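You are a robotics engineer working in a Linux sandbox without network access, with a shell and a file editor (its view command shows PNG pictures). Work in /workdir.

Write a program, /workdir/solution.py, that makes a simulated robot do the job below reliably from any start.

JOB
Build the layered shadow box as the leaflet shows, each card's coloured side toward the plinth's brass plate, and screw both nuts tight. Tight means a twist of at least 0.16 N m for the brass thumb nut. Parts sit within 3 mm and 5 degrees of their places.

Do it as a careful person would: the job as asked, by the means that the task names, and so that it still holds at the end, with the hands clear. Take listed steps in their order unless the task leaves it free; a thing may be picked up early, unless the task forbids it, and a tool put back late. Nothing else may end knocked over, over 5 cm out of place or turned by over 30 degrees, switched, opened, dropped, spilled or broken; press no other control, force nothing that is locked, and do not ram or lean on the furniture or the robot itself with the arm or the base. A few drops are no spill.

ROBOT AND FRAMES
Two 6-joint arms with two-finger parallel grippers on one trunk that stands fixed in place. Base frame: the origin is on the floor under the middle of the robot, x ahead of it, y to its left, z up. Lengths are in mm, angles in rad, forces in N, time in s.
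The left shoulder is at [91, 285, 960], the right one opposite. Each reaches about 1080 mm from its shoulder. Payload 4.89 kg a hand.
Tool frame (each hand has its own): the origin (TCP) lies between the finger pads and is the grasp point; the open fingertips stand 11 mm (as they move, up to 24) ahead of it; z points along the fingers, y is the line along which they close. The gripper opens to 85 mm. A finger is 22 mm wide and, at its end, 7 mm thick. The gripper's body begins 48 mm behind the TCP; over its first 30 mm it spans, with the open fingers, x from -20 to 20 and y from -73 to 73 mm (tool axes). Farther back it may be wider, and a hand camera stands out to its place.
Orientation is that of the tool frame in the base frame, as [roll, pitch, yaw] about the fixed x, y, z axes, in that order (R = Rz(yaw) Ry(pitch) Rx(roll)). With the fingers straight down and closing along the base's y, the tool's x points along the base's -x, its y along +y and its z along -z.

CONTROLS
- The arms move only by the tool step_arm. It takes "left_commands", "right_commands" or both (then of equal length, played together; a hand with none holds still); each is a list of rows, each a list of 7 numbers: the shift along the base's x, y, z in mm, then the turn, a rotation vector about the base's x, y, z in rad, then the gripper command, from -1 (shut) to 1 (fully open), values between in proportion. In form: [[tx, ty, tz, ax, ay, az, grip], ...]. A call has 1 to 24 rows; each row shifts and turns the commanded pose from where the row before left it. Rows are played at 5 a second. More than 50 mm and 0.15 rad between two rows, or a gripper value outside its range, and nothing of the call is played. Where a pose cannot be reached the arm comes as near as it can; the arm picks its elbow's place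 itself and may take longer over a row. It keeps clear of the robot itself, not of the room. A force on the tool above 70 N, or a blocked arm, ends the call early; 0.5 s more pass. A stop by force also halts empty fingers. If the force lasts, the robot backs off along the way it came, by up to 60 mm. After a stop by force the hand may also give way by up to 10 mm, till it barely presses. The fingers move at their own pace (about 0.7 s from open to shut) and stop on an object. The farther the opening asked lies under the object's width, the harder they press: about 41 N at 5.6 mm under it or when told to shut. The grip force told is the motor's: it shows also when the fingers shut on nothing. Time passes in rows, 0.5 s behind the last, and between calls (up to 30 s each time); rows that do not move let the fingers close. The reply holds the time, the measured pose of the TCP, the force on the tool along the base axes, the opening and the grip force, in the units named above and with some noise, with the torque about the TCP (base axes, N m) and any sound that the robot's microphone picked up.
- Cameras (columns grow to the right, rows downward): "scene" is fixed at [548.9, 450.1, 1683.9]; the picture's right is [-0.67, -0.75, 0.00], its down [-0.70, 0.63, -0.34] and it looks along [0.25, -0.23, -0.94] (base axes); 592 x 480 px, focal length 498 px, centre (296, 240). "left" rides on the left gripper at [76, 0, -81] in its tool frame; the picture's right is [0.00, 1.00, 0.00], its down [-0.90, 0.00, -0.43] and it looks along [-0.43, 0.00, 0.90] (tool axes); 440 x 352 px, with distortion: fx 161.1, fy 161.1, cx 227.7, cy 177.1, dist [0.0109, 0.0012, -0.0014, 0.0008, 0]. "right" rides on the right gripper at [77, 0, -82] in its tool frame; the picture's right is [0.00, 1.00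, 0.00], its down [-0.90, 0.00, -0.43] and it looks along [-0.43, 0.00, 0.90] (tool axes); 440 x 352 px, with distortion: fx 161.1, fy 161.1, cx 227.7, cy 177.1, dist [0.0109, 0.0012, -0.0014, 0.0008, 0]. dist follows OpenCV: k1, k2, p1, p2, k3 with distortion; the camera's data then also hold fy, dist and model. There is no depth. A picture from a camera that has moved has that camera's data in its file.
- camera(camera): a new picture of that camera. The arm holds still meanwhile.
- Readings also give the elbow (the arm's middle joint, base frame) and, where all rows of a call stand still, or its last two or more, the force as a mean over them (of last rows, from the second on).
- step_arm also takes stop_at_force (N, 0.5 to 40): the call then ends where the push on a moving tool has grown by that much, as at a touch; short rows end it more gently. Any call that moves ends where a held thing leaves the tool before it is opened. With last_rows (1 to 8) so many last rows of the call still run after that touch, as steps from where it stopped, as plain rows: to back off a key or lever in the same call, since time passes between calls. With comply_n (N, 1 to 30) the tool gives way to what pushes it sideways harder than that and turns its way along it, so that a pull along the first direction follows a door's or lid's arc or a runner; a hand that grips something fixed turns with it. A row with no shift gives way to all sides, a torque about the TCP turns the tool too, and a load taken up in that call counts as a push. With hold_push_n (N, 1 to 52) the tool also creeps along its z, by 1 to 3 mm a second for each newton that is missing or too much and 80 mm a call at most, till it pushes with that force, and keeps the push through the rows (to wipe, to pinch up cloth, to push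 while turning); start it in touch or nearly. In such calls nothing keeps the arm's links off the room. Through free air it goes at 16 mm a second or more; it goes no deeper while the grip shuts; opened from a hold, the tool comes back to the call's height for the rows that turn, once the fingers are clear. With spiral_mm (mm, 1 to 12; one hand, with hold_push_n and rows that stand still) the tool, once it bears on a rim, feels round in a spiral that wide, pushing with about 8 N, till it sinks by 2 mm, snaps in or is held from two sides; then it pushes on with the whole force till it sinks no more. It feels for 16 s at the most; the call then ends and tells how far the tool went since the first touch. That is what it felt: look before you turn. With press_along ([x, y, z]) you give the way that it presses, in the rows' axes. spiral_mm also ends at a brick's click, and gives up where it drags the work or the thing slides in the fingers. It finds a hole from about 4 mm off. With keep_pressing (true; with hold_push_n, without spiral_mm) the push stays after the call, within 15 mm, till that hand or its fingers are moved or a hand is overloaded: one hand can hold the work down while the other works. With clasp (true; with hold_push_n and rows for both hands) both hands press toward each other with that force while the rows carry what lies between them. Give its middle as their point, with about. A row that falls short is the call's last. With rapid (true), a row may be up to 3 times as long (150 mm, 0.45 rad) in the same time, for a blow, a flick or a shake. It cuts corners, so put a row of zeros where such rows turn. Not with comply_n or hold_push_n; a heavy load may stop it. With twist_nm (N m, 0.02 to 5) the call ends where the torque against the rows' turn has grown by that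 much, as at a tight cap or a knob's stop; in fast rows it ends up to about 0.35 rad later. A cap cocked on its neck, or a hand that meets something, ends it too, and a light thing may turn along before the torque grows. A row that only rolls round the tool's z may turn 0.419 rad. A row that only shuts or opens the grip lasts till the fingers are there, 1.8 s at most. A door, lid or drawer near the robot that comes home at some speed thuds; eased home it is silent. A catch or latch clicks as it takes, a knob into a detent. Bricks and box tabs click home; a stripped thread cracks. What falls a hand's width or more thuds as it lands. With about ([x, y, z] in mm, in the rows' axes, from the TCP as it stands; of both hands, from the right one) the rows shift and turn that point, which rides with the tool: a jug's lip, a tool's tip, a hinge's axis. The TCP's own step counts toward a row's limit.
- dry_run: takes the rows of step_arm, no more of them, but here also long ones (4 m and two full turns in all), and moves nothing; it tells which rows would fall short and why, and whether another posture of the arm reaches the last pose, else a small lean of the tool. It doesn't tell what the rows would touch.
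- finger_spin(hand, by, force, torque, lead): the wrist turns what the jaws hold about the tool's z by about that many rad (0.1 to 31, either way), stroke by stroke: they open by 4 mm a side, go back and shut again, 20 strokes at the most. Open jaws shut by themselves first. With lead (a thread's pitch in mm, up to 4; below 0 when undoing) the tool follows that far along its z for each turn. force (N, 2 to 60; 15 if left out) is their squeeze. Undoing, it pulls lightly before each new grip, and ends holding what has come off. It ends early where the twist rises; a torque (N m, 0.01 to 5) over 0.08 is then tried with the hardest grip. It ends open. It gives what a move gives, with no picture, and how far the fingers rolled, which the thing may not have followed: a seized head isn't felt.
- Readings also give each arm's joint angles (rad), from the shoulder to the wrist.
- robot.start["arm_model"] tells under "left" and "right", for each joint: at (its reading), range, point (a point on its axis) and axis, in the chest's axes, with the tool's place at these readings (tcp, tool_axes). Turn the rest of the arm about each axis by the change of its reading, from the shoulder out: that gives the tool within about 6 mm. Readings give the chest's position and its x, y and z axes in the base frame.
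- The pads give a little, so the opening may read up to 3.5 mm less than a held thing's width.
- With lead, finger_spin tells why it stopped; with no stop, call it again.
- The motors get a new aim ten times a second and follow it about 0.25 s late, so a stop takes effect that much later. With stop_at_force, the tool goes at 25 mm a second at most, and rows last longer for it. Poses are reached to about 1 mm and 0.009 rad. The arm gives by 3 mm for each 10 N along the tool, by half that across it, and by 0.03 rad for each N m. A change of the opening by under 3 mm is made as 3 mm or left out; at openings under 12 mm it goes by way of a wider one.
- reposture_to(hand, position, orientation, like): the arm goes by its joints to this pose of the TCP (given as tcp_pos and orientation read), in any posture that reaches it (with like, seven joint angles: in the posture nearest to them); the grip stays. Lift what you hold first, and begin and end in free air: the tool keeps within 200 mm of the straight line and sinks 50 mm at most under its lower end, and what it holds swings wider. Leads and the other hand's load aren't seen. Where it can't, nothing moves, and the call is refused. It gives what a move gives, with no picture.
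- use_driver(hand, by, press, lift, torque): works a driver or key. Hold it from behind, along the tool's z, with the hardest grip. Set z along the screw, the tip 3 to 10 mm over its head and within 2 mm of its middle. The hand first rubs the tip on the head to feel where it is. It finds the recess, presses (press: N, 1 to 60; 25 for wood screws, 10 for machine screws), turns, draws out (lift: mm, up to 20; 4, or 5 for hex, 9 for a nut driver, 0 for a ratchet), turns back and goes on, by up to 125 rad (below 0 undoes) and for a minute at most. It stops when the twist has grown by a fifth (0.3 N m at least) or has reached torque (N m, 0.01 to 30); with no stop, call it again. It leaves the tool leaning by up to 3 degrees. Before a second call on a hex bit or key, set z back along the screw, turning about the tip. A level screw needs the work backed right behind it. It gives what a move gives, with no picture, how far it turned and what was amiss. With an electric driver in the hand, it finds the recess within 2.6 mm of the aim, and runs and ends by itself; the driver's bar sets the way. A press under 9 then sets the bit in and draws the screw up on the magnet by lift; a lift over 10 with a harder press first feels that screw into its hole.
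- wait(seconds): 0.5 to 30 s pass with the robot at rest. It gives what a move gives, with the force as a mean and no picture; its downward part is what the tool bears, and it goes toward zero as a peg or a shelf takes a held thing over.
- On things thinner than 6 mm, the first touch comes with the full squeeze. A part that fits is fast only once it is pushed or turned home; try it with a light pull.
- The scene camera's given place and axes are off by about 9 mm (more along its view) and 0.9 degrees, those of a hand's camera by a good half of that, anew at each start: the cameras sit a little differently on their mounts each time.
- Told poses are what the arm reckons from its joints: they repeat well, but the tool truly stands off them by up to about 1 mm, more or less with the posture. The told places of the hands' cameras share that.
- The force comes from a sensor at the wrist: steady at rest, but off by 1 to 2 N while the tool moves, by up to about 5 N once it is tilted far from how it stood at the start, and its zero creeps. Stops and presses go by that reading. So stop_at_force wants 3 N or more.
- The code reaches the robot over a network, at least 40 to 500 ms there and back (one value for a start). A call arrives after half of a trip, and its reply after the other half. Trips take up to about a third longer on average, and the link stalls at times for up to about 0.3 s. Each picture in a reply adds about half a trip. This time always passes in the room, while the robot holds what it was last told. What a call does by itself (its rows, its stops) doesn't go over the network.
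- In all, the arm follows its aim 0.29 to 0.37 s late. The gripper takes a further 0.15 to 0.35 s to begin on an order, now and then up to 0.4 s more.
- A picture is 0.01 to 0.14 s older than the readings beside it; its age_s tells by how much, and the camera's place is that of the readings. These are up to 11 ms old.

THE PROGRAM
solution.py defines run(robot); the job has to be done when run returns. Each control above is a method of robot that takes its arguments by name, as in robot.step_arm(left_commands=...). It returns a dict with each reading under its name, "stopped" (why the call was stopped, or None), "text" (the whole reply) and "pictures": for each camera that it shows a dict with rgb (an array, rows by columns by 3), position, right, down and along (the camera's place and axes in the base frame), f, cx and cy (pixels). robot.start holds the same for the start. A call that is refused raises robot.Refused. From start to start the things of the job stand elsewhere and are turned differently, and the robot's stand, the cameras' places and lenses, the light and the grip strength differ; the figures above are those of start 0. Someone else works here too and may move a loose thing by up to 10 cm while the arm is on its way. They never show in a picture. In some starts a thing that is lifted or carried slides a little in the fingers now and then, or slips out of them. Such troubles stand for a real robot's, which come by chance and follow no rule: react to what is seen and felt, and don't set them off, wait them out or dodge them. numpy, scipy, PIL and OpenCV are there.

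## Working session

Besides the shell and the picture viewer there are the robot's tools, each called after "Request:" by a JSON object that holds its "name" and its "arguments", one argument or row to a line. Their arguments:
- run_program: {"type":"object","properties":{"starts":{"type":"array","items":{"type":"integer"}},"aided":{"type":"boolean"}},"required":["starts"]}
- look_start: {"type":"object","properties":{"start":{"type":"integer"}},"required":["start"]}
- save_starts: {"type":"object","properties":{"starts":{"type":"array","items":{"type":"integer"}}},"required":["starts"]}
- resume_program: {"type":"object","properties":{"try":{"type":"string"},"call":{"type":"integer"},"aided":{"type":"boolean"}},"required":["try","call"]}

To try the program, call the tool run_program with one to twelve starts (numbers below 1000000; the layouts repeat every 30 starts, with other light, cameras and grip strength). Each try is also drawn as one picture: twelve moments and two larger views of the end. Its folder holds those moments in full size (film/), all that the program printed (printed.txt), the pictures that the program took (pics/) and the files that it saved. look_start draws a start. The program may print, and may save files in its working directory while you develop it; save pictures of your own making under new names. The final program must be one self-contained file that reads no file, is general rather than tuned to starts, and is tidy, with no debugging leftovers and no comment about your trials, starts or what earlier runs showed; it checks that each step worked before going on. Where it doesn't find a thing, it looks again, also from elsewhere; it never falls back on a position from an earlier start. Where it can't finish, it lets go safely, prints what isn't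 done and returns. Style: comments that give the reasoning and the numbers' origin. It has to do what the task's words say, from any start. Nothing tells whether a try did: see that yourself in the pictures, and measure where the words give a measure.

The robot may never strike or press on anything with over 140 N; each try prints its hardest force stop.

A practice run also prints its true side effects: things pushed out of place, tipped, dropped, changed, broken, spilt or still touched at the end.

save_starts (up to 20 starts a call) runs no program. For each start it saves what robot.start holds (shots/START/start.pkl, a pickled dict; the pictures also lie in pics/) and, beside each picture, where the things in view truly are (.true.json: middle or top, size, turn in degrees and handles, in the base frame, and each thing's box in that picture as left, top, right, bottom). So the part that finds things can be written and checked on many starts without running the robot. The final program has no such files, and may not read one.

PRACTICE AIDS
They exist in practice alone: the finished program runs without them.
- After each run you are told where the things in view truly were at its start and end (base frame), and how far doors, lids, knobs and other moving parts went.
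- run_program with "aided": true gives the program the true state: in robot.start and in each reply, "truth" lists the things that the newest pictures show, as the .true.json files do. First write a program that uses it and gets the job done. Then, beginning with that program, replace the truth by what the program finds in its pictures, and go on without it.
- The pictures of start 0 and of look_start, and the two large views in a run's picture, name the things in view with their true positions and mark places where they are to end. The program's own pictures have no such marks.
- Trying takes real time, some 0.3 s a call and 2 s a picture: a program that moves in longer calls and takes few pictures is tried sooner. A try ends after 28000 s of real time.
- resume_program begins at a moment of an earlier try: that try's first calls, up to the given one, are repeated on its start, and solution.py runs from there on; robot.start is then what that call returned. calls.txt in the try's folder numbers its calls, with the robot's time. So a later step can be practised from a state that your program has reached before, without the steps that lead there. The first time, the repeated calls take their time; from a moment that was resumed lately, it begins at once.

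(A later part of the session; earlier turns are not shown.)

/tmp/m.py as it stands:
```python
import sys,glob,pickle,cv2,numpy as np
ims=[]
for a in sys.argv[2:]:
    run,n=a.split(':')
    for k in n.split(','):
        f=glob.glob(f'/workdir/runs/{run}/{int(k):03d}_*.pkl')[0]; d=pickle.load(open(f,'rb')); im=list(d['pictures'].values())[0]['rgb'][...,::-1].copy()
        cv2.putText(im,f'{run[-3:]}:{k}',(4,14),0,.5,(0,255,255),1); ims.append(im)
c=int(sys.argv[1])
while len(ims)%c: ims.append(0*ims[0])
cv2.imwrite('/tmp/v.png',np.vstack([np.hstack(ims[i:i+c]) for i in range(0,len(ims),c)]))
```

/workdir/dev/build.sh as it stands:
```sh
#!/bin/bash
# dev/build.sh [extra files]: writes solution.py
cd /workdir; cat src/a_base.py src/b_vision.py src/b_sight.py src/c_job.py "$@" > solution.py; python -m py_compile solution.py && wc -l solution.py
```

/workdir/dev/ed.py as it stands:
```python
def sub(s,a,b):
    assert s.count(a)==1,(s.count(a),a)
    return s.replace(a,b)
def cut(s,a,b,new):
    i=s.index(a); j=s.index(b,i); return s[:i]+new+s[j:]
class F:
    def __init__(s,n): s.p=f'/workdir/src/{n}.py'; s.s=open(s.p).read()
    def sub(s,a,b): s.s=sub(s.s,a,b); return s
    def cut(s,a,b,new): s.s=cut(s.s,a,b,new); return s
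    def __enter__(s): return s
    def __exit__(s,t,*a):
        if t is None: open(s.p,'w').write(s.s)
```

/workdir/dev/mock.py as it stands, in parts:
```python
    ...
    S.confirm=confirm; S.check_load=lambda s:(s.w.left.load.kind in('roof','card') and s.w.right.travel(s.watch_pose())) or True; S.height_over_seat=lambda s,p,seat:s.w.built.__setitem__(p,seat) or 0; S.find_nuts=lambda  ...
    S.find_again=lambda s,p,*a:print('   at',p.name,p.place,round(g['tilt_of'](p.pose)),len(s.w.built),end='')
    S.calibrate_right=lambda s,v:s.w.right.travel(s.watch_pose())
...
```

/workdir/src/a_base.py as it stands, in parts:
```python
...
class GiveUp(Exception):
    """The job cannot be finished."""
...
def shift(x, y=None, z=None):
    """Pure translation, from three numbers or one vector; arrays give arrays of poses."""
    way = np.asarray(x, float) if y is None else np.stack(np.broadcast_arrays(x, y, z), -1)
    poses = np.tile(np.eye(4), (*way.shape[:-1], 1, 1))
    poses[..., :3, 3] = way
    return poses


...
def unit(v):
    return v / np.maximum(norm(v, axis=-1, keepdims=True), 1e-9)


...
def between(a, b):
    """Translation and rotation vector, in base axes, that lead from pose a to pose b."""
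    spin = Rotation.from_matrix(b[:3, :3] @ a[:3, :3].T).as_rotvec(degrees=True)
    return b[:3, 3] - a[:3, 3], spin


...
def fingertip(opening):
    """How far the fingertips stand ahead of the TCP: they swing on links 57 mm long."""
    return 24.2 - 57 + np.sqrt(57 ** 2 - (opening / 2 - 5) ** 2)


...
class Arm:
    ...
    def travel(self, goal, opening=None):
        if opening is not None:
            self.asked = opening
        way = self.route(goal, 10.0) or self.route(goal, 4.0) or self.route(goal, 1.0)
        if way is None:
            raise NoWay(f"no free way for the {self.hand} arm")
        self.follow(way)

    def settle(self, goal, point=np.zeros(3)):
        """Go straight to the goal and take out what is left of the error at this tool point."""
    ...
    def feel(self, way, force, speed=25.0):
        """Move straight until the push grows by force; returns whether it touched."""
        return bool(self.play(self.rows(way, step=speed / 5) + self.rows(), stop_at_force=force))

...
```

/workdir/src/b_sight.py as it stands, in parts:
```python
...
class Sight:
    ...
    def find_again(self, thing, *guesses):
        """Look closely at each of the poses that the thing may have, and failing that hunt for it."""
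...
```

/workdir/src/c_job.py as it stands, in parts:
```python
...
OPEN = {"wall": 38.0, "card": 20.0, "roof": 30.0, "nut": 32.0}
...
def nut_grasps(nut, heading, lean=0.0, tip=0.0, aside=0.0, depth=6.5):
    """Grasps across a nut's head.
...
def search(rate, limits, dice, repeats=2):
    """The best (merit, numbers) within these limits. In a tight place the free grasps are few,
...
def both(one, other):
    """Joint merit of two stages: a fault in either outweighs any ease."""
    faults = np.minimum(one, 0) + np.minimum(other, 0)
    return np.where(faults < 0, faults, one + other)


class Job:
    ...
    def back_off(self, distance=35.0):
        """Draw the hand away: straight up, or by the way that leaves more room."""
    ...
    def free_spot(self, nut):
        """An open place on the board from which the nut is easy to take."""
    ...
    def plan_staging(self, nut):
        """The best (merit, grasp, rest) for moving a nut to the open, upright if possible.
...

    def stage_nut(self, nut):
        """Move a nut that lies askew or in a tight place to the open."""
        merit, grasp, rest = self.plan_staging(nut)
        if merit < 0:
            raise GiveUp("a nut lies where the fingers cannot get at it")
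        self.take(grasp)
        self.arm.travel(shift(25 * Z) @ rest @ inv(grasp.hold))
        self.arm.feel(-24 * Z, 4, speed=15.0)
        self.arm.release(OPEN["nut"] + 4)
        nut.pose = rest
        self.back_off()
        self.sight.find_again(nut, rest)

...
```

```bash
cd /workdir; cat > /tmp/e3.py <<'E'
exec(open('/workdir/dev/ed.py').read())
with F('c_job') as f:
    f.sub('''    def stage_nut(self, nut):
        """Move a nut that lies askew or in a tight place to the open."""
        merit, grasp, rest = self.plan_staging(nut)
        if merit < 0:
            raise GiveUp("a nut lies where the fingers cannot get at it")
''','''    def rake(self, nut):
        """Draw a nut 45 mm toward the open with one finger of the wide open hand, which reaches
        farther than a grasp does."""
        arm, homeward = self.arm, unit(self.free_spot(nut)[:3, 3] - nut.place)

        def stages(side, *numbers):
            aside = np.sign(side) * (85 - OPEN["nut"]) / 2
            hook = nut_grasps(nut, *numbers).pose @ shift(0, aside, fingertip(OPEN["nut"]) - fingertip(85))
            pull = unit((hook @ shift(0, aside, 0) - hook)[..., :3, 3] * (1, 1, 0))
            return [shift(30 * Z) @ hook, hook, shift(45 * pull) @ hook], pull @ homeward

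        def rate(*numbers):
            poses, gain = stages(*numbers)
            return both(self.rate(poses, 85.0, nut), 30 * (gain - 0.5))

        merit, numbers = search(rate, ((-1, 1), (-20, 380), (-80, 80), (-20, 20), (-6, 6), (1.5, 7.5)), self.dice)
        if merit < -4:      # the hand's boxes have about that much air in their corners
            raise GiveUp("a nut lies where the fingers cannot get at it")
        over, hook, end = stages(*numbers)[0]
        arm.travel(over, 85.0)
        arm.settle(over)
        arm.feel(between(arm.pose, hook)[0], 4, speed=10.0)
        arm.feel(between(hook, end)[0], 6, speed=15.0)
        guess = shift(between(hook, arm.pose)[0] * (1, 1, 0)) @ nut.pose
        self.back_off()
        self.sight.find_again(nut, guess)

    def stage_nut(self, nut):
        """Move a nut that lies askew or in a tight place to the open."""
        merit, grasp, rest = self.plan_staging(nut)
        if merit < 0:
            self.rake(nut)
            return
''')
E
python /tmp/e3.py; sed -i 's/^for _n in (.thread., .stage_nut./for _n in ("rake", '"'thread', 'stage_nut'"'/' dev/spy.py; grep -n '"rake"' dev/spy.py; cd /tmp; timeout 500 python /workdir/dev/mock.py 6 | tail -12 | cut -c1-220
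```

```text
73:for _n in ("rake", 'thread', 'stage_nut', 'press_home', 'spin'): _wrap(Job, _n)
== start 6  t=32.3 wall tcp [659.  73. 845.] z [  0.   0. -10.] x [ 0. -1.  0.] spare [59.1]
  t=64.2 wall tcp [719.  73. 845.] z [  0.  -0. -10.] x [-0. -1.  0.] spare [60.6]
 |   !! t=86.7 wall expected [855. 188. 769.] is |   !! t=86.7 wall expected [855. 322. 769.] is  t=101.0 yellow card tcp [790.  420.4 852. ] z [ 0.   1.7 -9.8] x [0.  1.  0.2] spare [25.3]
  t=128.9 pink card tcp [795.   73.  852.1] z [  0.  -0. -10.] x [0. 1. 0.] spare [65.]
  t=156.8 purple card tcp [930.  433.9 851.5] z [ 0.   3.4 -9.4] x [0.  0.9 0.3] spare [42.8]
  t=188.8 blue card tcp [923.7  76.1 851.4] z [ 0.6 -3.4 -9.4] x [-0.  -0.9  0.3] spare [27.1]
  t=220.8 green card tcp [860.  433.9 851.5] z [ 0.   3.4 -9.4] x [0.  0.9 0.3] spare [45.1]
  t=248.3 black card tcp [720.  433.9 851.5] z [ 0.   3.4 -9.4] x [0.  0.9 0.3] spare [45.1]
  t=275.0 clear pane tcp [862.   73.  852.1] z [  0.  -0. -10.] x [0. 1. 0.] spare [38.8]
  t=307.6 roof tcp [694.  255.  788.2] z [  0.  -0. -10.] x [0. 1. 0.] spare [65.]
   at nut [1017.  530.  740.] 0 10   at nut [1017.  530.  740.] 0 10   at nut [1017.  530.  740.] 0 10   at nut [1017.  530.  740.] 0 10 | Trying again, because the nut does not come to stand upright.   at nut [1017.  53
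```

```bash
cd /workdir; sed -i "s/S.find_again=lambda s,p,\*a:print(/S.find_again=lambda s,p,*a:(a and s.w.put(p,a[0])) or print(/" dev/mock.py; cd /tmp; timeout 500 python /workdir/dev/mock.py 6 | tail -7 | cut -c1-260
```

```text
  t=275.0 clear pane tcp [862.   73.  852.1] z [  0.  -0. -10.] x [0. 1. 0.] spare [38.8]
  t=307.6 roof tcp [694.  255.  788.2] z [  0.  -0. -10.] x [0. 1. 0.] spare [65.]
   at nut [972.2 533.9 740. ] 0 10  t=359.5 nut tcp [970.7 524.9 770.2] z [ 0.2  5.6 -8.3] x [-0.3  0.8  0.5] spare [12.]
   at nut [670. 255. 749.] 0 10  t=381.0 nut tcp [670.  255.  776.3] z [  0.  -0. -10.] x [-1. -0.  0.] spare [65.]
  t=542.9 nut tcp [901.7 470.  780.8] z [-1.9  3.8 -9. ] x [-0.7  0.6  0.4] spare [23.8]
   at nut [670. 255. 749.] 0 11  t=561.0 nut tcp [670.  255.  776.3] z [  0.   0. -10.] x [-1.  0.  0.] spare [65.]
 | OK | sim 720.3 calls 209 cpu 48.9
```

```bash
cd /workdir; dev/build.sh dev/spy.py; cp -r src /tmp/src_023
```

```text
2528 solution.py
```

Request:
{"name": "run_program", "arguments": {
  "starts": [241,243,244,246,249,253,255,257,258,261],
  "aided": true
}}

```text
start 241: the program ran to its end; ended at 1048 s after 391 calls; force stops 0; side effects: none; picture: runs/023_start241/film.png
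truly, at the start (base frame, mm): weighted plinth middle [855.0, 255.0, 820.0], turned -90.0 degrees; grooved side wall middle [719.0, 73.0, 799.0], turned 180.0 degrees; grooved side wall middle [659.0, 73.0, 799.0], turned 0.0 degrees; yellow sky card middle [790.0, 437.0, 799.0], turned -90.0 degrees; pink mountain card middle [795.0, 73.0, 799.0], turned -90.0 degrees; purple hill card middle [930.0, 437.0, 799.0], turned -90.0 degrees; blue sail card middle [930.0, 73.0, 799.0], turned -90.0 degrees; green tree card middle [860.0, 437.0, 799.0], turned -90.0 degrees; black grass card middle [720.0, 437.0, 799.0], turned -90.0 degrees; clear pane middle [862.0, 73.0, 799.0], turned -90.0 degrees; crested roof middle [694.0, 255.0, 768.0], turned -90.0 degrees; brass thumb nut middle [828.0, 525.0, 752.0], turned 175.0 degrees; brass thumb nut middle [825.0, 381.0, 756.0], turned 149.0 degrees
truly, at the end (base frame, mm): weighted plinth middle [854.0, 258.0, 820.0], turned -92.0 degrees; grooved side wall middle [851.0, 192.0, 819.0], turned 88.0 degrees; grooved side wall middle [857.0, 325.0, 819.0], turned -93.0 degrees; yellow sky card middle [896.0, 257.0, 819.0], turned -93.0 degrees; pink mountain card middle [881.0, 257.0, 819.0], turned -92.0 degrees; purple hill card middle [868.0, 258.0, 819.0], turned -92.0 degrees; blue sail card middle [854.0, 258.0, 819.0], turned -93.0 degrees; green tree card middle [839.0, 259.0, 819.0], turned -92.0 degrees; black grass card middle [826.0, 260.0, 819.0], turned -92.0 degrees; clear pane middle [812.0, 261.0, 819.0], turned -92.0 degrees; crested roof middle [854.0, 259.0, 889.0], turned 88.0 degrees; brass thumb nut middle [851.0, 188.0, 885.0], turned 134.0 degrees; brass thumb nut middle [856.0, 328.0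, 885.0], turned 113.0 degrees
Trying again, because the nut is not where it was.
Trying again, because the nut is not where it was.
The shadow box is built and both nuts are tight.

start 243: the program ran to its end; ended at 1002 s after 354 calls; force stops 0; side effects: none; picture: runs/023_start243/film.png
truly, at the start (base frame, mm): weighted plinth middle [855.0, 255.0, 820.0], turned -90.0 degrees; grooved side wall middle [719.0, 73.0, 799.0], turned 180.0 degrees; grooved side wall middle [659.0, 73.0, 799.0], turned 0.0 degrees; yellow sky card middle [790.0, 437.0, 799.0], turned -90.0 degrees; pink mountain card middle [795.0, 73.0, 799.0], turned -90.0 degrees; purple hill card middle [930.0, 437.0, 799.0], turned -90.0 degrees; blue sail card middle [930.0, 73.0, 799.0], turned -90.0 degrees; green tree card middle [860.0, 437.0, 799.0], turned -90.0 degrees; black grass card middle [720.0, 437.0, 799.0], turned -90.0 degrees; clear pane middle [862.0, 73.0, 799.0], turned -90.0 degrees; crested roof middle [694.0, 255.0, 768.0], turned -90.0 degrees; brass thumb nut middle [600.0, 323.0, 749.0], turned 92.0 degrees; brass thumb nut middle [655.0, 560.0, 747.0], turned -111.0 degrees
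truly, at the end (base frame, mm): weighted plinth middle [858.0, 260.0, 820.0], turned -85.0 degrees; grooved side wall middle [864.0, 193.0, 819.0], turned 95.0 degrees; grooved side wall middle [853.0, 327.0, 819.0], turned -86.0 degrees; yellow sky card middle [900.0, 263.0, 819.0], turned -86.0 degrees; pink mountain card middle [886.0, 262.0, 819.0], turned -85.0 degrees; purple hill card middle [872.0, 261.0, 819.0], turned -85.0 degrees; blue sail card middle [858.0, 260.0, 819.0], turned -85.0 degrees; green tree card middle [844.0, 259.0, 819.0], turned -85.0 degrees; black grass card middle [830.0, 258.0, 819.0], turned -85.0 degrees; clear pane middle [816.0, 257.0, 819.0], turned -86.0 degrees; crested roof middle [858.0, 260.0, 889.0], turned 95.0 degrees; brass thumb nut middle [863.0, 190.0, 885.0], turned -63.0 degrees; brass thumb nut middle [852.0, 329.0, 885.0], turned 121.0 degrees
The shadow box is built and both nuts are tight.

start 244: the program ran to its end; ended at 1056 s after 352 calls; force stops 0; side effects: none; picture: runs/023_start244/film.png
truly, at the start (base frame, mm): weighted plinth middle [855.0, 255.0, 820.0], turned -90.0 degrees; grooved side wall middle [719.0, 73.0, 799.0], turned 180.0 degrees; grooved side wall middle [659.0, 73.0, 799.0], turned 0.0 degrees; yellow sky card middle [790.0, 437.0, 799.0], turned -90.0 degrees; pink mountain card middle [795.0, 73.0, 799.0], turned -90.0 degrees; purple hill card middle [930.0, 437.0, 799.0], turned -90.0 degrees; blue sail card middle [930.0, 73.0, 799.0], turned -90.0 degrees; green tree card middle [860.0, 437.0, 799.0], turned -90.0 degrees; black grass card middle [720.0, 437.0, 799.0], turned -90.0 degrees; clear pane middle [862.0, 73.0, 799.0],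 turned -90.0 degrees; crested roof middle [694.0, 255.0, 768.0], turned -90.0 degrees; brass thumb nut middle [818.0, 557.0, 747.0], turned 111.0 degrees; brass thumb nut middle [601.0, 510.0, 749.0], turned 160.0 degrees; cream project board middle [790.0, 255.0, 754.0], turned -90.0 degrees
truly, at the end (base frame, mm): weighted plinth middle [856.0, 255.0, 820.0], turned -90.0 degrees; grooved side wall middle [856.0, 189.0, 819.0], turned 90.0 degrees; grooved side wall middle [856.0, 322.0, 819.0], turned -90.0 degrees; yellow sky card middle [897.0, 255.0, 819.0], turned -90.0 degrees; pink mountain card middle [883.0, 256.0, 819.0], turned -90.0 degrees; purple hill card middle [870.0, 256.0, 819.0], turned -90.0 degrees; blue sail card middle [856.0, 255.0, 819.0], turned -89.0 degrees; green tree card middle [841.0, 255.0, 819.0], turned -90.0 degrees; black grass card middle [828.0, 255.0, 819.0], turned -90.0 degrees; clear pane middle [814.0, 255.0, 819.0], turned -90.0 degrees; crested roof middle [855.0, 254.0, 889.0], turned 90.0 degrees; brass thumb nut middle [856.0, 185.0, 885.0], turned -32.0 degrees; brass thumb nut middle [855.0, 325.0, 885.0], turned -42.0 degrees
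The shadow box is built and both nuts are tight.

start 246: the program ran to its end; ended at 536 s after 184 calls; force stops 0; side effects: none; picture: runs/023_start246/film.png
truly, at the start (base frame, mm): weighted plinth middle [855.0, 255.0, 820.0], turned -90.0 degrees; grooved side wall middle [719.0, 73.0, 799.0], turned 180.0 degrees; grooved side wall middle [659.0, 73.0, 799.0], turned 0.0 degrees; yellow sky card middle [790.0, 437.0, 799.0], turned -90.0 degrees; pink mountain card middle [795.0, 73.0, 799.0], turned -90.0 degrees; purple hill card middle [930.0, 437.0, 799.0], turned -90.0 degrees; blue sail card middle [930.0, 73.0, 799.0], turned -90.0 degrees; green tree card middle [860.0, 437.0, 799.0], turned -90.0 degrees; black grass card middle [720.0, 437.0, 799.0], turned -90.0 degrees; clear pane middle [862.0, 73.0, 799.0], turned -90.0 degrees; crested roof middle [694.0, 255.0, 768.0], turned -90.0 degrees; brass thumb nut middle [1017.0, 530.0, 747.0], turned 109.0 degrees; brass thumb nut middle [902.0, 475.0, 756.0], turned -3.0 degrees
truly, at the end (base frame, mm): weighted plinth middle [855.0, 255.0, 820.0], turned -90.0 degrees; grooved side wall middle [855.0, 188.0, 819.0], turned 90.0 degrees; grooved side wall middle [855.0, 322.0, 819.0], turned -90.0 degrees; yellow sky card middle [898.0, 255.0, 819.0], turned -90.0 degrees; pink mountain card middle [883.0, 255.0, 819.0], turned -90.0 degrees; purple hill card middle [927.0, 437.0, 799.0], turned -90.0 degrees; blue sail card middle [930.0, 73.0, 799.0], turned -90.0 degrees; green tree card middle [860.0, 437.0, 799.0], turned -90.0 degrees; black grass card middle [720.0, 437.0, 799.0], turned -90.0 degrees; clear pane middle [862.0, 73.0, 799.0], turned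 -90.0 degrees; crested roof middle [694.0, 255.0, 768.0], turned -90.0 degrees; brass thumb nut middle [1017.0, 530.0, 747.0], turned 109.0 degrees; brass thumb nut middle [902.0, 475.0, 756.0], turned -3.0 degrees
Looking for it, because the purple card slipped out of the fingers.
Trying again, because the fingers closed to 0.0 mm on the purple card.
Stopped, because the purple card is nowhere to be seen. Not fitted: purple card, blue card, green card, black card, clear pane, roof, nut, nut.

start 249: the program ran to its end; ended at 655 s after 239 calls; force stops 0; side effects: none; picture: runs/023_start249/film.png
truly, at the start (base frame, mm): weighted plinth middle [905.0, 305.0, 820.0], turned -90.0 degrees; grooved side wall middle [769.0, 123.0, 799.0], turned 180.0 degrees; grooved side wall middle [709.0, 123.0, 799.0], turned 0.0 degrees; yellow sky card middle [840.0, 487.0, 799.0], turned -90.0 degrees; pink mountain card middle [845.0, 123.0, 799.0], turned -90.0 degrees; purple hill card middle [980.0, 487.0, 799.0], turned -90.0 degrees; blue sail card middle [980.0, 123.0, 799.0], turned -90.0 degrees; green tree card middle [910.0, 487.0, 799.0], turned -90.0 degrees; black grass card middle [770.0, 487.0, 799.0], turned -90.0 degrees; clear pane middle [912.0, 123.0, 799.0], turned -90.0 degrees; crested roof middle [744.0, 305.0, 768.0], turned -90.0 degrees; brass thumb nut middle [948.0, 514.0, 756.0], turned 10.0 degrees; brass thumb nut middle [727.0, 516.0, 756.0], turned 81.0 degrees
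truly, at the end (base frame, mm): weighted plinth middle [878.0, 305.0, 820.0], turned -88.0 degrees; grooved side wall middle [880.0, 238.0, 819.0], turned 92.0 degrees; grooved side wall middle [875.0, 372.0, 819.0], turned -88.0 degrees; yellow sky card middle [920.0, 306.0, 819.0], turned -88.0 degrees; pink mountain card middle [906.0, 306.0, 819.0], turned -88.0 degrees; purple hill card middle [892.0, 306.0, 819.0], turned -88.0 degrees; blue sail card middle [934.0, 168.0, 793.0], turned -88.0 degrees; green tree card middle [910.0, 487.0, 799.0], turned -90.0 degrees; black grass card middle [770.0, 487.0, 799.0], turned -90.0 degrees; clear pane middle [908.0, 121.0, 799.0], turned -90.0 degrees; crested roof middle [744.0, 305.0, 768.0], turned -90.0 degrees; brass thumb nut middle [948.0, 514.0, 756.0], turned 10.0 degrees; brass thumb nut middle [727.0, 516.0, 756.0], turned 81.0 degrees
Looking for it, because the blue card slipped out of the fingers.
Trying again, because the fingers closed to 6.0 mm on the blue card.
Looking for it, because the blue card slipped out of the fingers.
Stopped, because the blue card is nowhere to be seen. Not fitted: blue card, green card, black card, clear pane, roof, nut, nut.

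start 253: the program ran to its end; ended at 1048 s after 382 calls; force stops 0; side effects: none; picture: runs/023_start253/film.png
truly, at the start (base frame, mm): weighted plinth middle [838.0, 320.0, 820.0], turned 86.0 degrees; grooved side wall middle [719.0, 123.0, 799.0], turned 180.0 degrees; grooved side wall middle [659.0, 123.0, 799.0], turned 0.0 degrees; yellow sky card middle [790.0, 487.0, 799.0], turned -90.0 degrees; pink mountain card middle [795.0, 123.0, 799.0], turned -90.0 degrees; purple hill card middle [930.0, 487.0, 799.0], turned -90.0 degrees; blue sail card middle [930.0, 123.0, 799.0], turned -90.0 degrees; green tree card middle [860.0, 487.0, 799.0], turned -90.0 degrees; black grass card middle [720.0, 487.0, 799.0], turned -90.0 degrees; clear pane middle [862.0, 123.0, 799.0], turned -90.0 degrees; crested roof middle [694.0, 305.0, 768.0], turned -90.0 degrees; brass thumb nut middle [624.0, 534.0, 756.0], turned -155.0 degrees; brass thumb nut middle [687.0, 549.0, 756.0], turned 141.0 degrees
truly, at the end (base frame, mm): weighted plinth middle [844.0, 325.0, 820.0], turned 91.0 degrees; grooved side wall middle [845.0, 258.0, 819.0], turned 91.0 degrees; grooved side wall middle [843.0, 392.0, 819.0], turned -89.0 degrees; yellow sky card middle [802.0, 325.0, 819.0], turned 91.0 degrees; pink mountain card middle [816.0, 325.0, 819.0], turned 91.0 degrees; purple hill card middle [830.0, 325.0, 819.0], turned 91.0 degrees; blue sail card middle [844.0, 326.0, 819.0], turned 91.0 degrees; green tree card middle [858.0, 326.0, 819.0], turned 91.0 degrees; black grass card middle [872.0, 326.0, 819.0], turned 91.0 degrees; clear pane middle [887.0, 326.0, 819.0], turned 91.0 degrees; crested roof middle [845.0, 325.0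, 889.0], turned 91.0 degrees; brass thumb nut middle [845.0, 255.0, 885.0], turned -174.0 degrees; brass thumb nut middle [843.0, 395.0, 885.0], turned 116.0 degrees
Trying again, because the green card is not where it was.
The shadow box is built and both nuts are tight.

start 255: the program ran to its end; ended at 968 s after 347 calls; force stops 0; side effects: none; picture: runs/023_start255/film.png
truly, at the start (base frame, mm): weighted plinth middle [855.0, 255.0, 820.0], turned -90.0 degrees; grooved side wall middle [719.0, 73.0, 799.0], turned 180.0 degrees; grooved side wall middle [659.0, 73.0, 799.0], turned 0.0 degrees; yellow sky card middle [790.0, 437.0, 799.0], turned -90.0 degrees; pink mountain card middle [795.0, 73.0, 799.0], turned -90.0 degrees; purple hill card middle [930.0, 437.0, 799.0], turned -90.0 degrees; blue sail card middle [930.0, 73.0, 799.0], turned -90.0 degrees; green tree card middle [860.0, 437.0, 799.0], turned -90.0 degrees; black grass card middle [720.0, 437.0, 799.0], turned -90.0 degrees; clear pane middle [862.0, 73.0, 799.0], turned -90.0 degrees; crested roof middle [694.0, 255.0, 768.0], turned -90.0 degrees; brass thumb nut middle [793.0, 558.0, 747.0], turned 72.0 degrees; brass thumb nut middle [601.0, 79.0, 749.0], turned 168.0 degrees; cream project board middle [790.0, 255.0, 754.0], turned -90.0 degrees
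truly, at the end (base frame, mm): weighted plinth middle [855.0, 255.0, 820.0], turned -90.0 degrees; grooved side wall middle [855.0, 188.0, 819.0], turned 90.0 degrees; grooved side wall middle [855.0, 322.0, 819.0], turned -90.0 degrees; yellow sky card middle [897.0, 254.0, 819.0], turned -90.0 degrees; pink mountain card middle [883.0, 254.0, 819.0], turned -90.0 degrees; purple hill card middle [869.0, 255.0, 819.0], turned -90.0 degrees; blue sail card middle [855.0, 255.0, 819.0], turned -90.0 degrees; green tree card middle [841.0, 255.0, 819.0], turned -90.0 degrees; black grass card middle [827.0, 255.0, 819.0], turned -90.0 degrees; clear pane middle [813.0, 255.0, 819.0], turned -90.0 degrees; crested roof middle [855.0, 256.0, 889.0], turned 90.0 degrees; brass thumb nut middle [855.0, 185.0, 885.0], turned -73.0 degrees; brass thumb nut middle [854.0, 325.0, 885.0], turned -3.0 degrees
The shadow box is built and both nuts are tight.

start 257: the program ran to its end; ended at 715 s after 300 calls; force stops 0; side effects: none; picture: runs/023_start257/film.png
truly, at the start (base frame, mm): weighted plinth middle [853.0, 259.0, 820.0], turned -90.0 degrees; grooved side wall middle [717.0, 77.0, 799.0], turned -180.0 degrees; grooved side wall middle [657.0, 77.0, 799.0], turned 0.0 degrees; yellow sky card middle [788.0, 441.0, 799.0], turned -90.0 degrees; pink mountain card middle [793.0, 77.0, 799.0], turned -90.0 degrees; purple hill card middle [928.0, 442.0, 799.0], turned -90.0 degrees; blue sail card middle [928.0, 78.0, 799.0], turned -90.0 degrees; green tree card middle [858.0, 441.0, 799.0], turned -90.0 degrees; black grass card middle [718.0, 441.0, 799.0], turned -90.0 degrees; clear pane middle [860.0, 77.0, 799.0],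 turned -90.0 degrees; crested roof middle [685.0, 214.0, 768.0], turned -176.0 degrees; brass thumb nut middle [947.0, 553.0, 747.0], turned 22.0 degrees; brass thumb nut middle [613.0, 318.0, 756.0], turned 60.0 degrees
truly, at the end (base frame, mm): weighted plinth middle [853.0, 259.0, 820.0], turned -90.0 degrees; grooved side wall middle [853.0, 192.0, 819.0], turned 90.0 degrees; grooved side wall middle [853.0, 327.0, 819.0], turned -90.0 degrees; yellow sky card middle [895.0, 260.0, 819.0], turned -90.0 degrees; pink mountain card middle [881.0, 260.0, 819.0], turned -90.0 degrees; purple hill card middle [867.0, 260.0, 819.0], turned -90.0 degrees; blue sail card middle [853.0, 259.0, 819.0], turned -90.0 degrees; green tree card middle [839.0, 259.0, 819.0], turned -90.0 degrees; black grass card middle [825.0, 259.0, 819.0], turned -90.0 degrees; clear pane middle [811.0, 259.0, 819.0], turned -90.0 degrees; crested roof middle [855.0, 262.0, 900.0], turned -89.0 degrees; brass thumb nut middle [947.0, 553.0, 747.0], turned 22.0 degrees; brass thumb nut middle [613.0, 318.0, 756.0], turned 60.0 degrees
Trying again, because the roof does not sit in its place.
Stopped, because the roof is nowhere to be seen. Not fitted: roof, nut, nut.

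start 258: the program ran to its end; ended at 1296 s after 437 calls; force stops 0; side effects: none; picture: runs/023_start258/film.png
truly, at the start (base frame, mm): weighted plinth middle [870.0, 242.0, 820.0], turned -176.0 degrees; grooved side wall middle [719.0, 73.0, 799.0], turned 180.0 degrees; grooved side wall middle [659.0, 73.0, 799.0], turned 0.0 degrees; yellow sky card middle [790.0, 437.0, 799.0], turned -90.0 degrees; pink mountain card middle [795.0, 73.0, 799.0], turned -90.0 degrees; purple hill card middle [930.0, 437.0, 799.0], turned -90.0 degrees; blue sail card middle [930.0, 73.0, 799.0], turned -90.0 degrees; green tree card middle [860.0, 437.0, 799.0], turned -90.0 degrees; black grass card middle [720.0, 437.0, 799.0], turned -90.0 degrees; clear pane middle [862.0, 73.0, 799.0], turned -90.0 degrees; crested roof middle [694.0, 255.0, 768.0], turned -90.0 degrees; brass thumb nut middle [626.0, 524.0, 752.0], turned 1.0 degrees; brass thumb nut middle [678.0, 480.0, 756.0], turned -142.0 degrees; cream project board middle [790.0, 255.0, 754.0], turned -90.0 degrees
truly, at the end (base frame, mm): weighted plinth middle [863.0, 263.0, 820.0], turned -91.0 degrees; grooved side wall middle [864.0, 330.0, 819.0], turned -91.0 degrees; grooved side wall middle [862.0, 196.0, 819.0], turned 89.0 degrees; yellow sky card middle [905.0, 263.0, 819.0], turned -91.0 degrees; pink mountain card middle [891.0, 263.0, 819.0], turned -91.0 degrees; purple hill card middle [877.0, 264.0, 819.0], turned -91.0 degrees; blue sail card middle [863.0, 263.0, 819.0], turned -91.0 degrees; green tree card middle [849.0, 264.0, 819.0], turned -91.0 degrees; black grass card middle [836.0, 264.0, 819.0], turned -91.0 degrees; clear pane middle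 [821.0, 263.0, 819.0], turned -91.0 degrees; crested roof middle [863.0, 263.0, 889.0], turned -91.0 degrees; brass thumb nut middle [864.0, 333.0, 885.0], turned -70.0 degrees; brass thumb nut middle [862.0, 193.0, 885.0], turned -159.0 degrees
Trying again, because the green card is not where it was.
Looking for it, because the green card slipped out of the fingers.
Trying again, because the fingers closed to 21.5 mm on the nut.
The shadow box is built and both nuts are tight.

start 261: the program ran to its end; ended at 922 s after 345 calls; force stops 0; side effects: none; picture: runs/023_start261/film.png
truly, at the start (base frame, mm): weighted plinth middle [855.0, 255.0, 820.0], turned -90.0 degrees; grooved side wall middle [719.0, 73.0, 799.0], turned 180.0 degrees; grooved side wall middle [659.0, 73.0, 799.0], turned 0.0 degrees; yellow sky card middle [790.0, 437.0, 799.0], turned -90.0 degrees; pink mountain card middle [795.0, 73.0, 799.0], turned -90.0 degrees; purple hill card middle [930.0, 437.0, 799.0], turned -90.0 degrees; blue sail card middle [930.0, 73.0, 799.0], turned -90.0 degrees; green tree card middle [860.0, 437.0, 799.0], turned -90.0 degrees; black grass card middle [720.0, 437.0, 799.0], turned -90.0 degrees; clear pane middle [862.0, 73.0, 799.0], turned -90.0 degrees; crested roof middle [694.0, 255.0, 768.0], turned -90.0 degrees; brass thumb nut middle [957.0, 411.0, 756.0], turned 178.0 degrees; brass thumb nut middle [690.0, 378.0, 756.0], turned -4.0 degrees; cream project board middle [790.0, 255.0, 754.0], turned -90.0 degrees
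truly, at the end (base frame, mm): weighted plinth middle [854.0, 255.0, 820.0], turned -91.0 degrees; grooved side wall middle [853.0, 188.0, 819.0], turned 89.0 degrees; grooved side wall middle [855.0, 322.0, 819.0], turned -91.0 degrees; yellow sky card middle [896.0, 254.0, 819.0], turned -91.0 degrees; pink mountain card middle [882.0, 255.0, 819.0], turned -91.0 degrees; purple hill card middle [868.0, 254.0, 819.0], turned -91.0 degrees; blue sail card middle [854.0, 255.0, 819.0], turned -91.0 degrees; green tree card middle [841.0, 255.0, 819.0], turned -91.0 degrees; black grass card middle [826.0, 256.0, 819.0], turned -91.0 degrees; clear pane middle [812.0, 255.0, 819.0], turned -91.0 degrees; crested roof middle [855.0, 255.0, 889.0], turned 89.0 degrees; brass thumb nut middle [853.0, 185.0, 885.0], turned 167.0 degrees; brass thumb nut middle [855.0, 325.0, 885.0], turned -35.0 degrees
The shadow box is built and both nuts are tight.
```

```bash
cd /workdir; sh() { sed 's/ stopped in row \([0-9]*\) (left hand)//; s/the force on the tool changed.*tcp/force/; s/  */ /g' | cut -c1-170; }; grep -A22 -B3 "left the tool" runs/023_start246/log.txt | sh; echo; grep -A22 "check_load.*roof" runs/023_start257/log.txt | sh
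```

```text
t=233 #24 check_load True pink card [884.7 256. 935.7] yaw -90.3 tilt 0.5 | err [ 0.7 -0. 0.7] yaw -90.0 tilt 0 sup 0.67 (2s)
t=251 #26 height_over_seat 0.0 pink card [884. 255.1 819. ] yaw -90.2 tilt 0.0 | err [ 1. 0.1 -0. ] yaw -90.0 tilt 0 sup 0.59 (2s)
t=254 #27 confirm True purple card [930.7 436.8 799. ] yaw -90.0 tilt 0.2 | err [ 0.7 -0.2 -0. ] yaw -90.0 tilt 0 sup 0.40 (0s)
 t=263.3 stopped:: the held thing left the tool; the commanded pose is now the tcp [931.1 433.5 877. ]
PRINT Looking for it, because the purple card slipped out of the fingers.
t=297 #29 match True purple card [997.9 381.9 800.5] yaw -88.4 tilt 160.2 | err [ 70.9 -55.1 1.5] yaw -90.0 tilt 5 sup 0.37 (5s)
t=311 #31 match True purple card [999.7 395.5 798.9] yaw 98.7 tilt 28.0 | err [ 72.7 -41.5 -0.1] yaw -90.0 tilt 5 sup 0.31 (3s)
t=311 #31 find_again purple card [999.7 395.5 798.9] yaw 98.7 tilt 28.0 | err [ 72.7 -41.5 -0.1] yaw -90.0 tilt 5 sup 0.31 (45s)
t=327 GRIP left purple card top=False w=3 tip 49 at [55.8 0. 92.1] z [ 3.4 2.9 -9. ] left [-0.3 -0.2 -0.4] opening 0.0 F [-1.3 -1.8 1.1]
PRINT Trying again, because the fingers closed to 0.0 mm on the purple card.
t=347 #33 match False purple card [999.7 395.5 798.9] yaw 98.7 tilt 28.0 | err [ 72.7 -41.5 -0.1] yaw -90.0 tilt 5 sup 0.27 (3s)
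t=347 #33 match False purple card [999.7 395.5 798.9] yaw 98.7 tilt 28.0 | err [ 72.7 -41.5 -0.1] yaw -90.0 tilt 5 sup 0.33 (3s)
t=356 #34 match True purple card [1001.1 390.2 805.9] yaw -91.9 tilt 156.9 | err [ 74.1 -46.8 6.9] yaw -90.0 tilt 5 sup 0.32 (7s)
t=376 #36 match False purple card [1001.1 390.2 805.9] yaw -91.9 tilt 156.9 | err [ 74.1 -46.8 6.9] yaw -90.0 tilt 5 sup 0.26 (3s)
t=382 #37 match False purple card [999.7 395.5 798.9] yaw 98.7 tilt 28.0 | err [ 72.7 -41.5 -0.1] yaw -90.0 tilt 5 sup 0.28 (8s)
t=393 #38 match False purple card [999.7 395.5 798.9] yaw 98.7 tilt 28.0 | err [ 72.7 -41.5 -0.1] yaw -90.0 tilt 5 sup 0.29 (8s)
t=404 #39 match False purple card [999.7 395.5 798.9] yaw 98.7 tilt 28.0 | err [ 72.7 -41.5 -0.1] yaw -90.0 tilt 5 sup 0.27 (13s)
t=417 #40 match False purple card [999.7 395.5 798.9] yaw 98.7 tilt 28.0 | err [ 72.7 -41.5 -0.1] yaw -90.0 tilt 5 sup 0.26 (10s)
t=429 #41 match False purple card [999.7 395.5 798.9] yaw 98.7 tilt 28.0 | err [ 72.7 -41.5 -0.1] yaw -90.0 tilt 5 sup 0.25 (14s)
t=442 #42 match False purple card [999.7 395.5 798.9] yaw 98.7 tilt 28.0 | err [ 72.7 -41.5 -0.1] yaw -90.0 tilt 5 sup 0.28 (14s)
t=457 #43 match False purple card [999.7 395.5 798.9] yaw 98.7 tilt 28.0 | err [ 72.7 -41.5 -0.1] yaw -90.0 tilt 5 sup 0.27 (14s)
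t=457 #43 match False purple card [999.7 395.5 798.9] yaw 98.7 tilt 28.0 | err [ 72.7 -41.5 -0.1] yaw -90.0 tilt 5 sup 0.28 (10s)
t=497 #44 match False purple card [999.7 395.5 798.9] yaw 98.7 tilt 28.0 | err [ 72.7 -41.5 -0.1] yaw -90.0 tilt 5 sup 0.29 (13s)
t=513 #45 match False purple card [999.7 395.5 798.9] yaw 98.7 tilt 28.0 | err [ 72.7 -41.5 -0.1] yaw -90.0 tilt 5 sup 0.22 (13s)
t=530 #46 match False purple card [999.7 395.5 798.9] yaw 98.7 tilt 28.0 | err [ 72.7 -41.5 -0.1] yaw -90.0 tilt 5 sup 0.22 (0s)
t=530 #46 find_again raised purple card [999.7 395.5 798.9] yaw 98.7 tilt 28.0 | err [ 72.7 -41.5 -0.1] yaw -90.0 tilt 5 sup 0.22 (314s)

t=512 #54 check_load True roof [853.3 260. 924.9] yaw -90.2 tilt 0.3 | err [-0.7 -0. 0.9] yaw -90.0 tilt 0 sup 0.63 (7s)
 t=524.3 stopped:: force [854.8 260.1 929.5]
 spiral [854.8 261.7 922.1]
 t=528.3 stopped:: it sank and bears again, or is held from two sides; the comm tcp [854.8 261.7 922.1]
 t=529.9 stopped:: force [854.8 261.8 921.9]
t=530 #54 thread roof [854.9 260.8 901.9] yaw -89.3 tilt 2.5 | err [ 0.9 0.8 -22.1] yaw -90.0 tilt 0 sup 0.00 (18s)
t=533 #56 height_over_seat inf roof [855. 259.9 889. ] yaw -89.5 tilt 0.0 | err [ -1. -1.1 -12. ] yaw -89.0 tilt 7 sup 0.29 (2s)
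 t=550.4 stopped:: force [855.8 260.3 942.7]
t=552 #56 press_home False roof [855. 259.9 899.7] yaw -89.5 tilt 0.0 | err [-1. -1.1 -1.3] yaw -89.0 tilt 7 sup 0.00 (23s)
PRINT Trying again, because the roof does not sit in its place.
t=555 #58 height_over_seat inf roof [855. 259.9 889. ] yaw -89.5 tilt 0.0 | err [ -0. -2.1 -11. ] yaw -89.0 tilt 8 sup 0.28 (3s)
t=566 #60 match False roof [855. 257.9 869.5] yaw 91.0 tilt 172.0 | err [ 0. -4.1 -30.5] yaw -89.0 tilt 8 sup 0.60 (11s)
t=566 #60 match False roof [855. 257.9 869.5] yaw 91.0 tilt 172.0 | err [ 0. -4.1 -30.5] yaw -89.0 tilt 8 sup 0.60 (6s)
t=579 #61 match False roof [855. 257.8 869.6] yaw 91.0 tilt 172.1 | err [ 0. -4.2 -30.4] yaw -89.0 tilt 8 sup 0.60 (10s)
t=590 #62 match False roof [855. 261.9 899.3] yaw 91.0 tilt 7.9 | err [-0. -0.1 -0.7] yaw -89.0 tilt 8 sup 0.60 (10s)
t=602 #63 match False roof [855. 261.9 899.4] yaw 91.0 tilt 7.9 | err [-0. -0.1 -0.6] yaw -89.0 tilt 8 sup 0.54 (7s)
t=615 #64 match False roof [855. 257.9 869.8] yaw 91.0 tilt 172.0 | err [ -0. -4.1 -30.2] yaw -89.0 tilt 8 sup 0.56 (12s)
t=628 #65 match False roof [855. 257.9 869.8] yaw -89.0 tilt 172.1 | err [ -0. -4.1 -30.2] yaw -89.0 tilt 8 sup 0.56 (11s)
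t=643 #66 match False roof [855. 257.9 869.9] yaw -89.0 tilt 171.9 | err [ -0. -4.1 -30.1] yaw -89.0 tilt 8 sup 0.55 (9s)
t=643 #66 match False roof [855. 257.9 869.9] yaw 91.0 tilt 171.9 | err [ -0. -4.1 -30.1] yaw -89.0 tilt 8 sup 0.55 (9s)
t=643 #66 match False roof [855. 257.9 869.9] yaw 91.0 tilt 171.9 | err [ -0. -4.1 -30.1] yaw -89.0 tilt 8 sup 0.55 (8s)
t=677 #67 match False roof [855. 257.9 869.9] yaw -89.0 tilt 171.9 | err [ -0. -4.1 -30.1] yaw -89.0 tilt 8 sup 0.55 (9s)
t=692 #68 match False roof [855. 257.9 869.5] yaw 91.0 tilt 172.0 | err [ 0. -4.1 -30.5] yaw -89.0 tilt 8 sup 0.55 (0s)
```

```bash
cd /workdir; sh() { sed 's/ stopped in row \([0-9]*\) (left hand)//; s/the force on the tool changed.*tcp/force/; s/  */ /g' | cut -c1-170; }; grep -A20 -B1 "left the tool" runs/023_start249/log.txt | sh | head -32; for s in 241 243 244 253 255 258 261; do echo "== $s"; grep "spiral\|force on\|thread\|press_home" runs/023_start$s/log.txt | sed 's/.*thread *\([a-z]*\).*/\1;/; s/.*the force on.*tcp/F/; s/.*press_home/PH/; s/ *spiral */S/; s/yaw.*//' | tr '\n' ' ' | sed 's/  */ /g'; echo; done; python /tmp/m.py 3 023_start246:28,29,30
```

```text
t=370 #36 confirm True blue card [979.4 124.2 799. ] yaw -90.1 tilt 0.3 | err [-0.6 1.2 -0. ] yaw -90.0 tilt 0 sup 0.56 (1s)
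 t=385.9 stopped:: the held thing left the tool; the commanded pose is now the tcp [951.9 231.6 971. ]
PRINT Looking for it, because the blue card slipped out of the fingers.
t=395 #36 match False blue card [953.3 227.1 799. ] yaw -89.1 tilt 1.5 | err [-26.7 104.1 -0. ] yaw -90.0 tilt 0 sup 0.56 (0s)
t=398 #37 match False blue card [953.3 227.1 799. ] yaw -89.1 tilt 1.5 | err [13.3 75.1 -5. ] yaw -90.0 tilt 41 sup 0.56 (0s)
t=401 #38 match True blue card [940.1 150.9 804.1] yaw -90.4 tilt 38.6 | err [ 0.1 -1.1 0.1] yaw -90.0 tilt 41 sup 0.51 (5s)
t=411 #40 match True blue card [940.3 152. 803.1] yaw -89.9 tilt 39.2 | err [ 0.3 0. -0.9] yaw -90.0 tilt 41 sup 0.47 (3s)
t=411 #40 find_again blue card [940.3 152. 803.1] yaw -89.9 tilt 39.2 | err [ 0.3 0. -0.9] yaw -90.0 tilt 41 sup 0.47 (19s)
t=439 GRIP left blue card top=True w=3.0 tip 0 at [-50.1 0. 80. ] z [ 5.9 3.4 -7.3] left [ 0.3 -0. -1.2] opening 6.0 F [0.4 2.3 3.3]
PRINT Trying again, because the fingers closed to 6.0 mm on the blue card.
t=451 #42 match False blue card [940.3 152. 803.1] yaw -89.9 tilt 39.2 | err [-1.7 0. 1.1] yaw -90.0 tilt 43 sup 0.27 (4s)
t=451 #42 match False blue card [940.3 152. 803.1] yaw -89.9 tilt 39.2 | err [-1.7 0. 1.1] yaw -90.0 tilt 43 sup 0.25 (4s)
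t=463 #43 match True blue card [942.1 152.7 801.6] yaw -90.2 tilt 42.2 | err [ 0.1 0.7 -0.4] yaw -90.0 tilt 43 sup 0.49 (8s)
t=476 #45 match True blue card [941.9 152.9 804.6] yaw -90.1 tilt 41.4 | err [-0.1 0.9 2.6] yaw -90.0 tilt 43 sup 0.49 (3s)
t=476 #45 find_again blue card [941.9 152.9 804.6] yaw -90.1 tilt 41.4 | err [-0.1 0.9 2.6] yaw -90.0 tilt 43 sup 0.49 (39s)
t=492 GRIP left blue card top=True w=3.0 tip 0 at [-47.6 0. 79.3] z [ 6.5 1.7 -7.4] left [0.2 0.1 0.6] opening 2.8 F [2. 0.1 2.5]
 t=495.3 stopped:: the held thing left the tool; the commanded pose is now the tcp [906.7 196.6 897.6]
PRINT Looking for it, because the blue card slipped out of the fingers.
t=507 #47 match False blue card [941.9 152.9 804.6] yaw -90.1 tilt 41.4 | err [ 7.9 -15.1 11.6] yaw -88.0 tilt 31 sup 0.23 (8s)
t=507 #47 match False blue card [941.9 152.9 804.6] yaw -90.1 tilt 41.4 | err [ 7.9 -15.1 11.6] yaw -88.0 tilt 31 sup 0.23 (9s)
t=519 #48 match False blue card [941.9 152.9 804.6] yaw -90.1 tilt 41.4 | err [ 7.9 -15.1 11.6] yaw -88.0 tilt 31 sup 0.26 (9s)
t=528 #49 match False blue card [941.9 152.9 804.6] yaw -90.1 tilt 41.4 | err [ 7.9 -15.1 11.6] yaw -88.0 tilt 31 sup 0.24 (7s)
t=538 #50 match False blue card [941.9 152.9 804.6] yaw -90.1 tilt 41.4 | err [ 7.9 -15.1 11.6] yaw -88.0 tilt 31 sup 0.32 (12s)
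t=548 #51 match False blue card [941.9 152.9 804.6] yaw -90.1 tilt 41.4 | err [ 7.9 -15.1 11.6] yaw -88.0 tilt 31 sup 0.29 (11s)
t=558 #52 match False blue card [941.9 152.9 804.6] yaw -90.1 tilt 41.4 | err [ 7.9 -15.1 11.6] yaw -88.0 tilt 31 sup 0.29 (7s)
t=569 #53 match False blue card [941.9 152.9 804.6] yaw -90.1 tilt 41.4 | err [ 7.9 -15.1 11.6] yaw -88.0 tilt 31 sup 0.21 (8s)
t=582 #54 match False blue card [941.9 152.9 804.6] yaw -90.1 tilt 41.4 | err [ 7.9 -15.1 11.6] yaw -88.0 tilt 31 sup 0.26 (6s)
t=595 #55 match False blue card [941.9 152.9 804.6] yaw -90.1 tilt 41.4 | err [ 7.9 -15.1 11.6] yaw -88.0 tilt 31 sup 0.21 (9s)
t=595 #55 match False blue card [941.9 152.9 804.6] yaw -90.1 tilt 41.4 | err [ 7.9 -15.1 11.6] yaw -88.0 tilt 31 sup 0.24 (10s)
t=595 #55 match False blue card [941.9 152.9 804.6] yaw -90.1 tilt 41.4 | err [ 7.9 -15.1 11.6] yaw -88.0 tilt 31 sup 0.25 (8s)
t=627 #56 match False blue card [941.9 152.9 804.6] yaw -90.1 tilt 41.4 | err [ 7.9 -15.1 11.6] yaw -88.0 tilt 31 sup 0.25 (0s)
t=644 #57 match False blue card [941.9 152.9 804.6] yaw -90.1 tilt 41.4 | err [ 7.9 -15.1 11.6] yaw -88.0 tilt 31 sup 0.22 (5s)
== 241
F [856.1 322.7 969.3] wall; F [855.9 189.6 968.7] wall; F [827.4 256. 893.8] PH True black card [826.9 256.5 819. ] F [855.9 256.9 919.7] roof; F [856.3 256.6 932.6] PH True roof [856.2 256.6 889. ] F [855.7 326.5 917.6] S[855.5 328.1 911.9] F [855.5 328.1 911.9] nut; F [849.8 189.8 918. ] S[850.9 189. 911.7] nut; 
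== 243
F [855.8 323.2 986. ] S[855. 323. 905.5] wall; wall; F [828.9 255.5 892.6] PH True black card [828. 255.9 819. ] roof; F [856.7 325.6 916.6] S[852.8 329.3 911.1] F [852.9 329.8 910.6] nut; F [864.4 190. 911.3] nut; 
== 244
wall; F [854.6 187.5 970.1] S[855.2 188.5 889.4] F [855.3 188.2 871.4] wall; F [856.8 255.5 927.2] S[855.2 256.6 908.7] roof; F [854.3 324.7 911.4] nut; F [854.6 184.9 917.8] S[856.6 184.6 911.4] nut; 
== 253
wall; F [832.2 252.1 970.3] S[832.6 253.4 890.5] wall; F [853.1 319.6 892.6] PH True green card [851.9 318.6 819. ] F [839.9 319.5 929.4] S[839.1 320.6 922.1] F [839.4 320.8 921.1] roof; F [842.6 388.8 915.9] S[843. 394.7 910.5] F [843. 394.8 910.5] nut; F [843. 254. 917.8] S[843.8 255.2 911.2] F [843.7 255.2 911.2] nut; 
== 255
wall; wall; roof; F [857.2 255.2 932. ] PH True roof [856.7 255.2 889. ] F [854.7 325.1 911. ] nut; F [853. 185.6 917.2] S[854.8 184.9 911.1] nut; 
== 258
F [802.7 235.9 970.5] S[804.3 235.1 904.9] F [803.9 235.3 871.2] wall; wall; F [836.8 253.7 892.7] PH True black card [836.7 254. 819. ] roof; F [865.5 252.8 931.8] PH True roof [865.4 252.8 889. ] F [861.9 183.7 911.6] nut; F [866.7 323.3 916.2] S[863.7 332.5 911. ] nut; 
== 261
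F [854. 321.6 969.9] S[855.5 321. 902.6] wall; F [853.7 187.7 969.7] S[853.9 188.8 889.4] wall; PH True black card [826.9 255.5 819. ] roof; F [856. 325.1 911.5] nut; F [853. 184.9 911.4] nut; 
```

View /tmp/v.png

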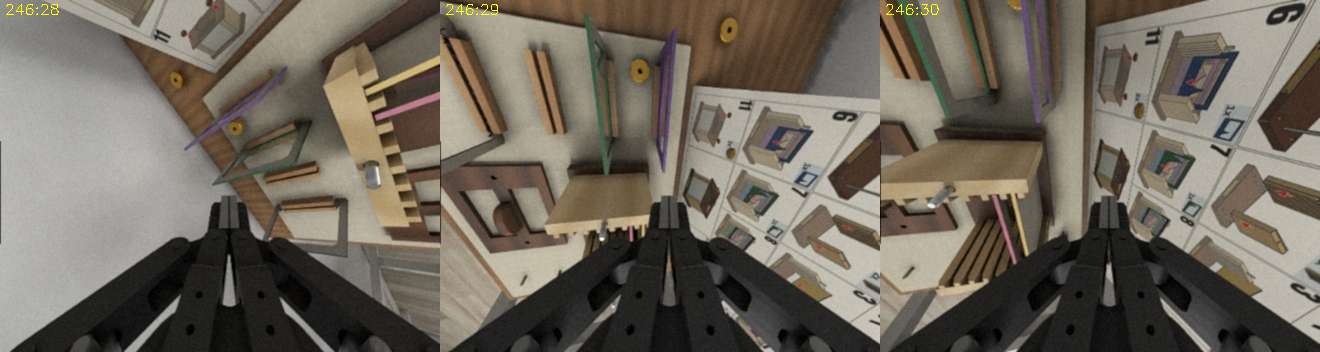

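```bash
cd /workdir; python /tmp/m.py 3 023_start249:40,46,47,48,49,50
```

```text
(no output)
```

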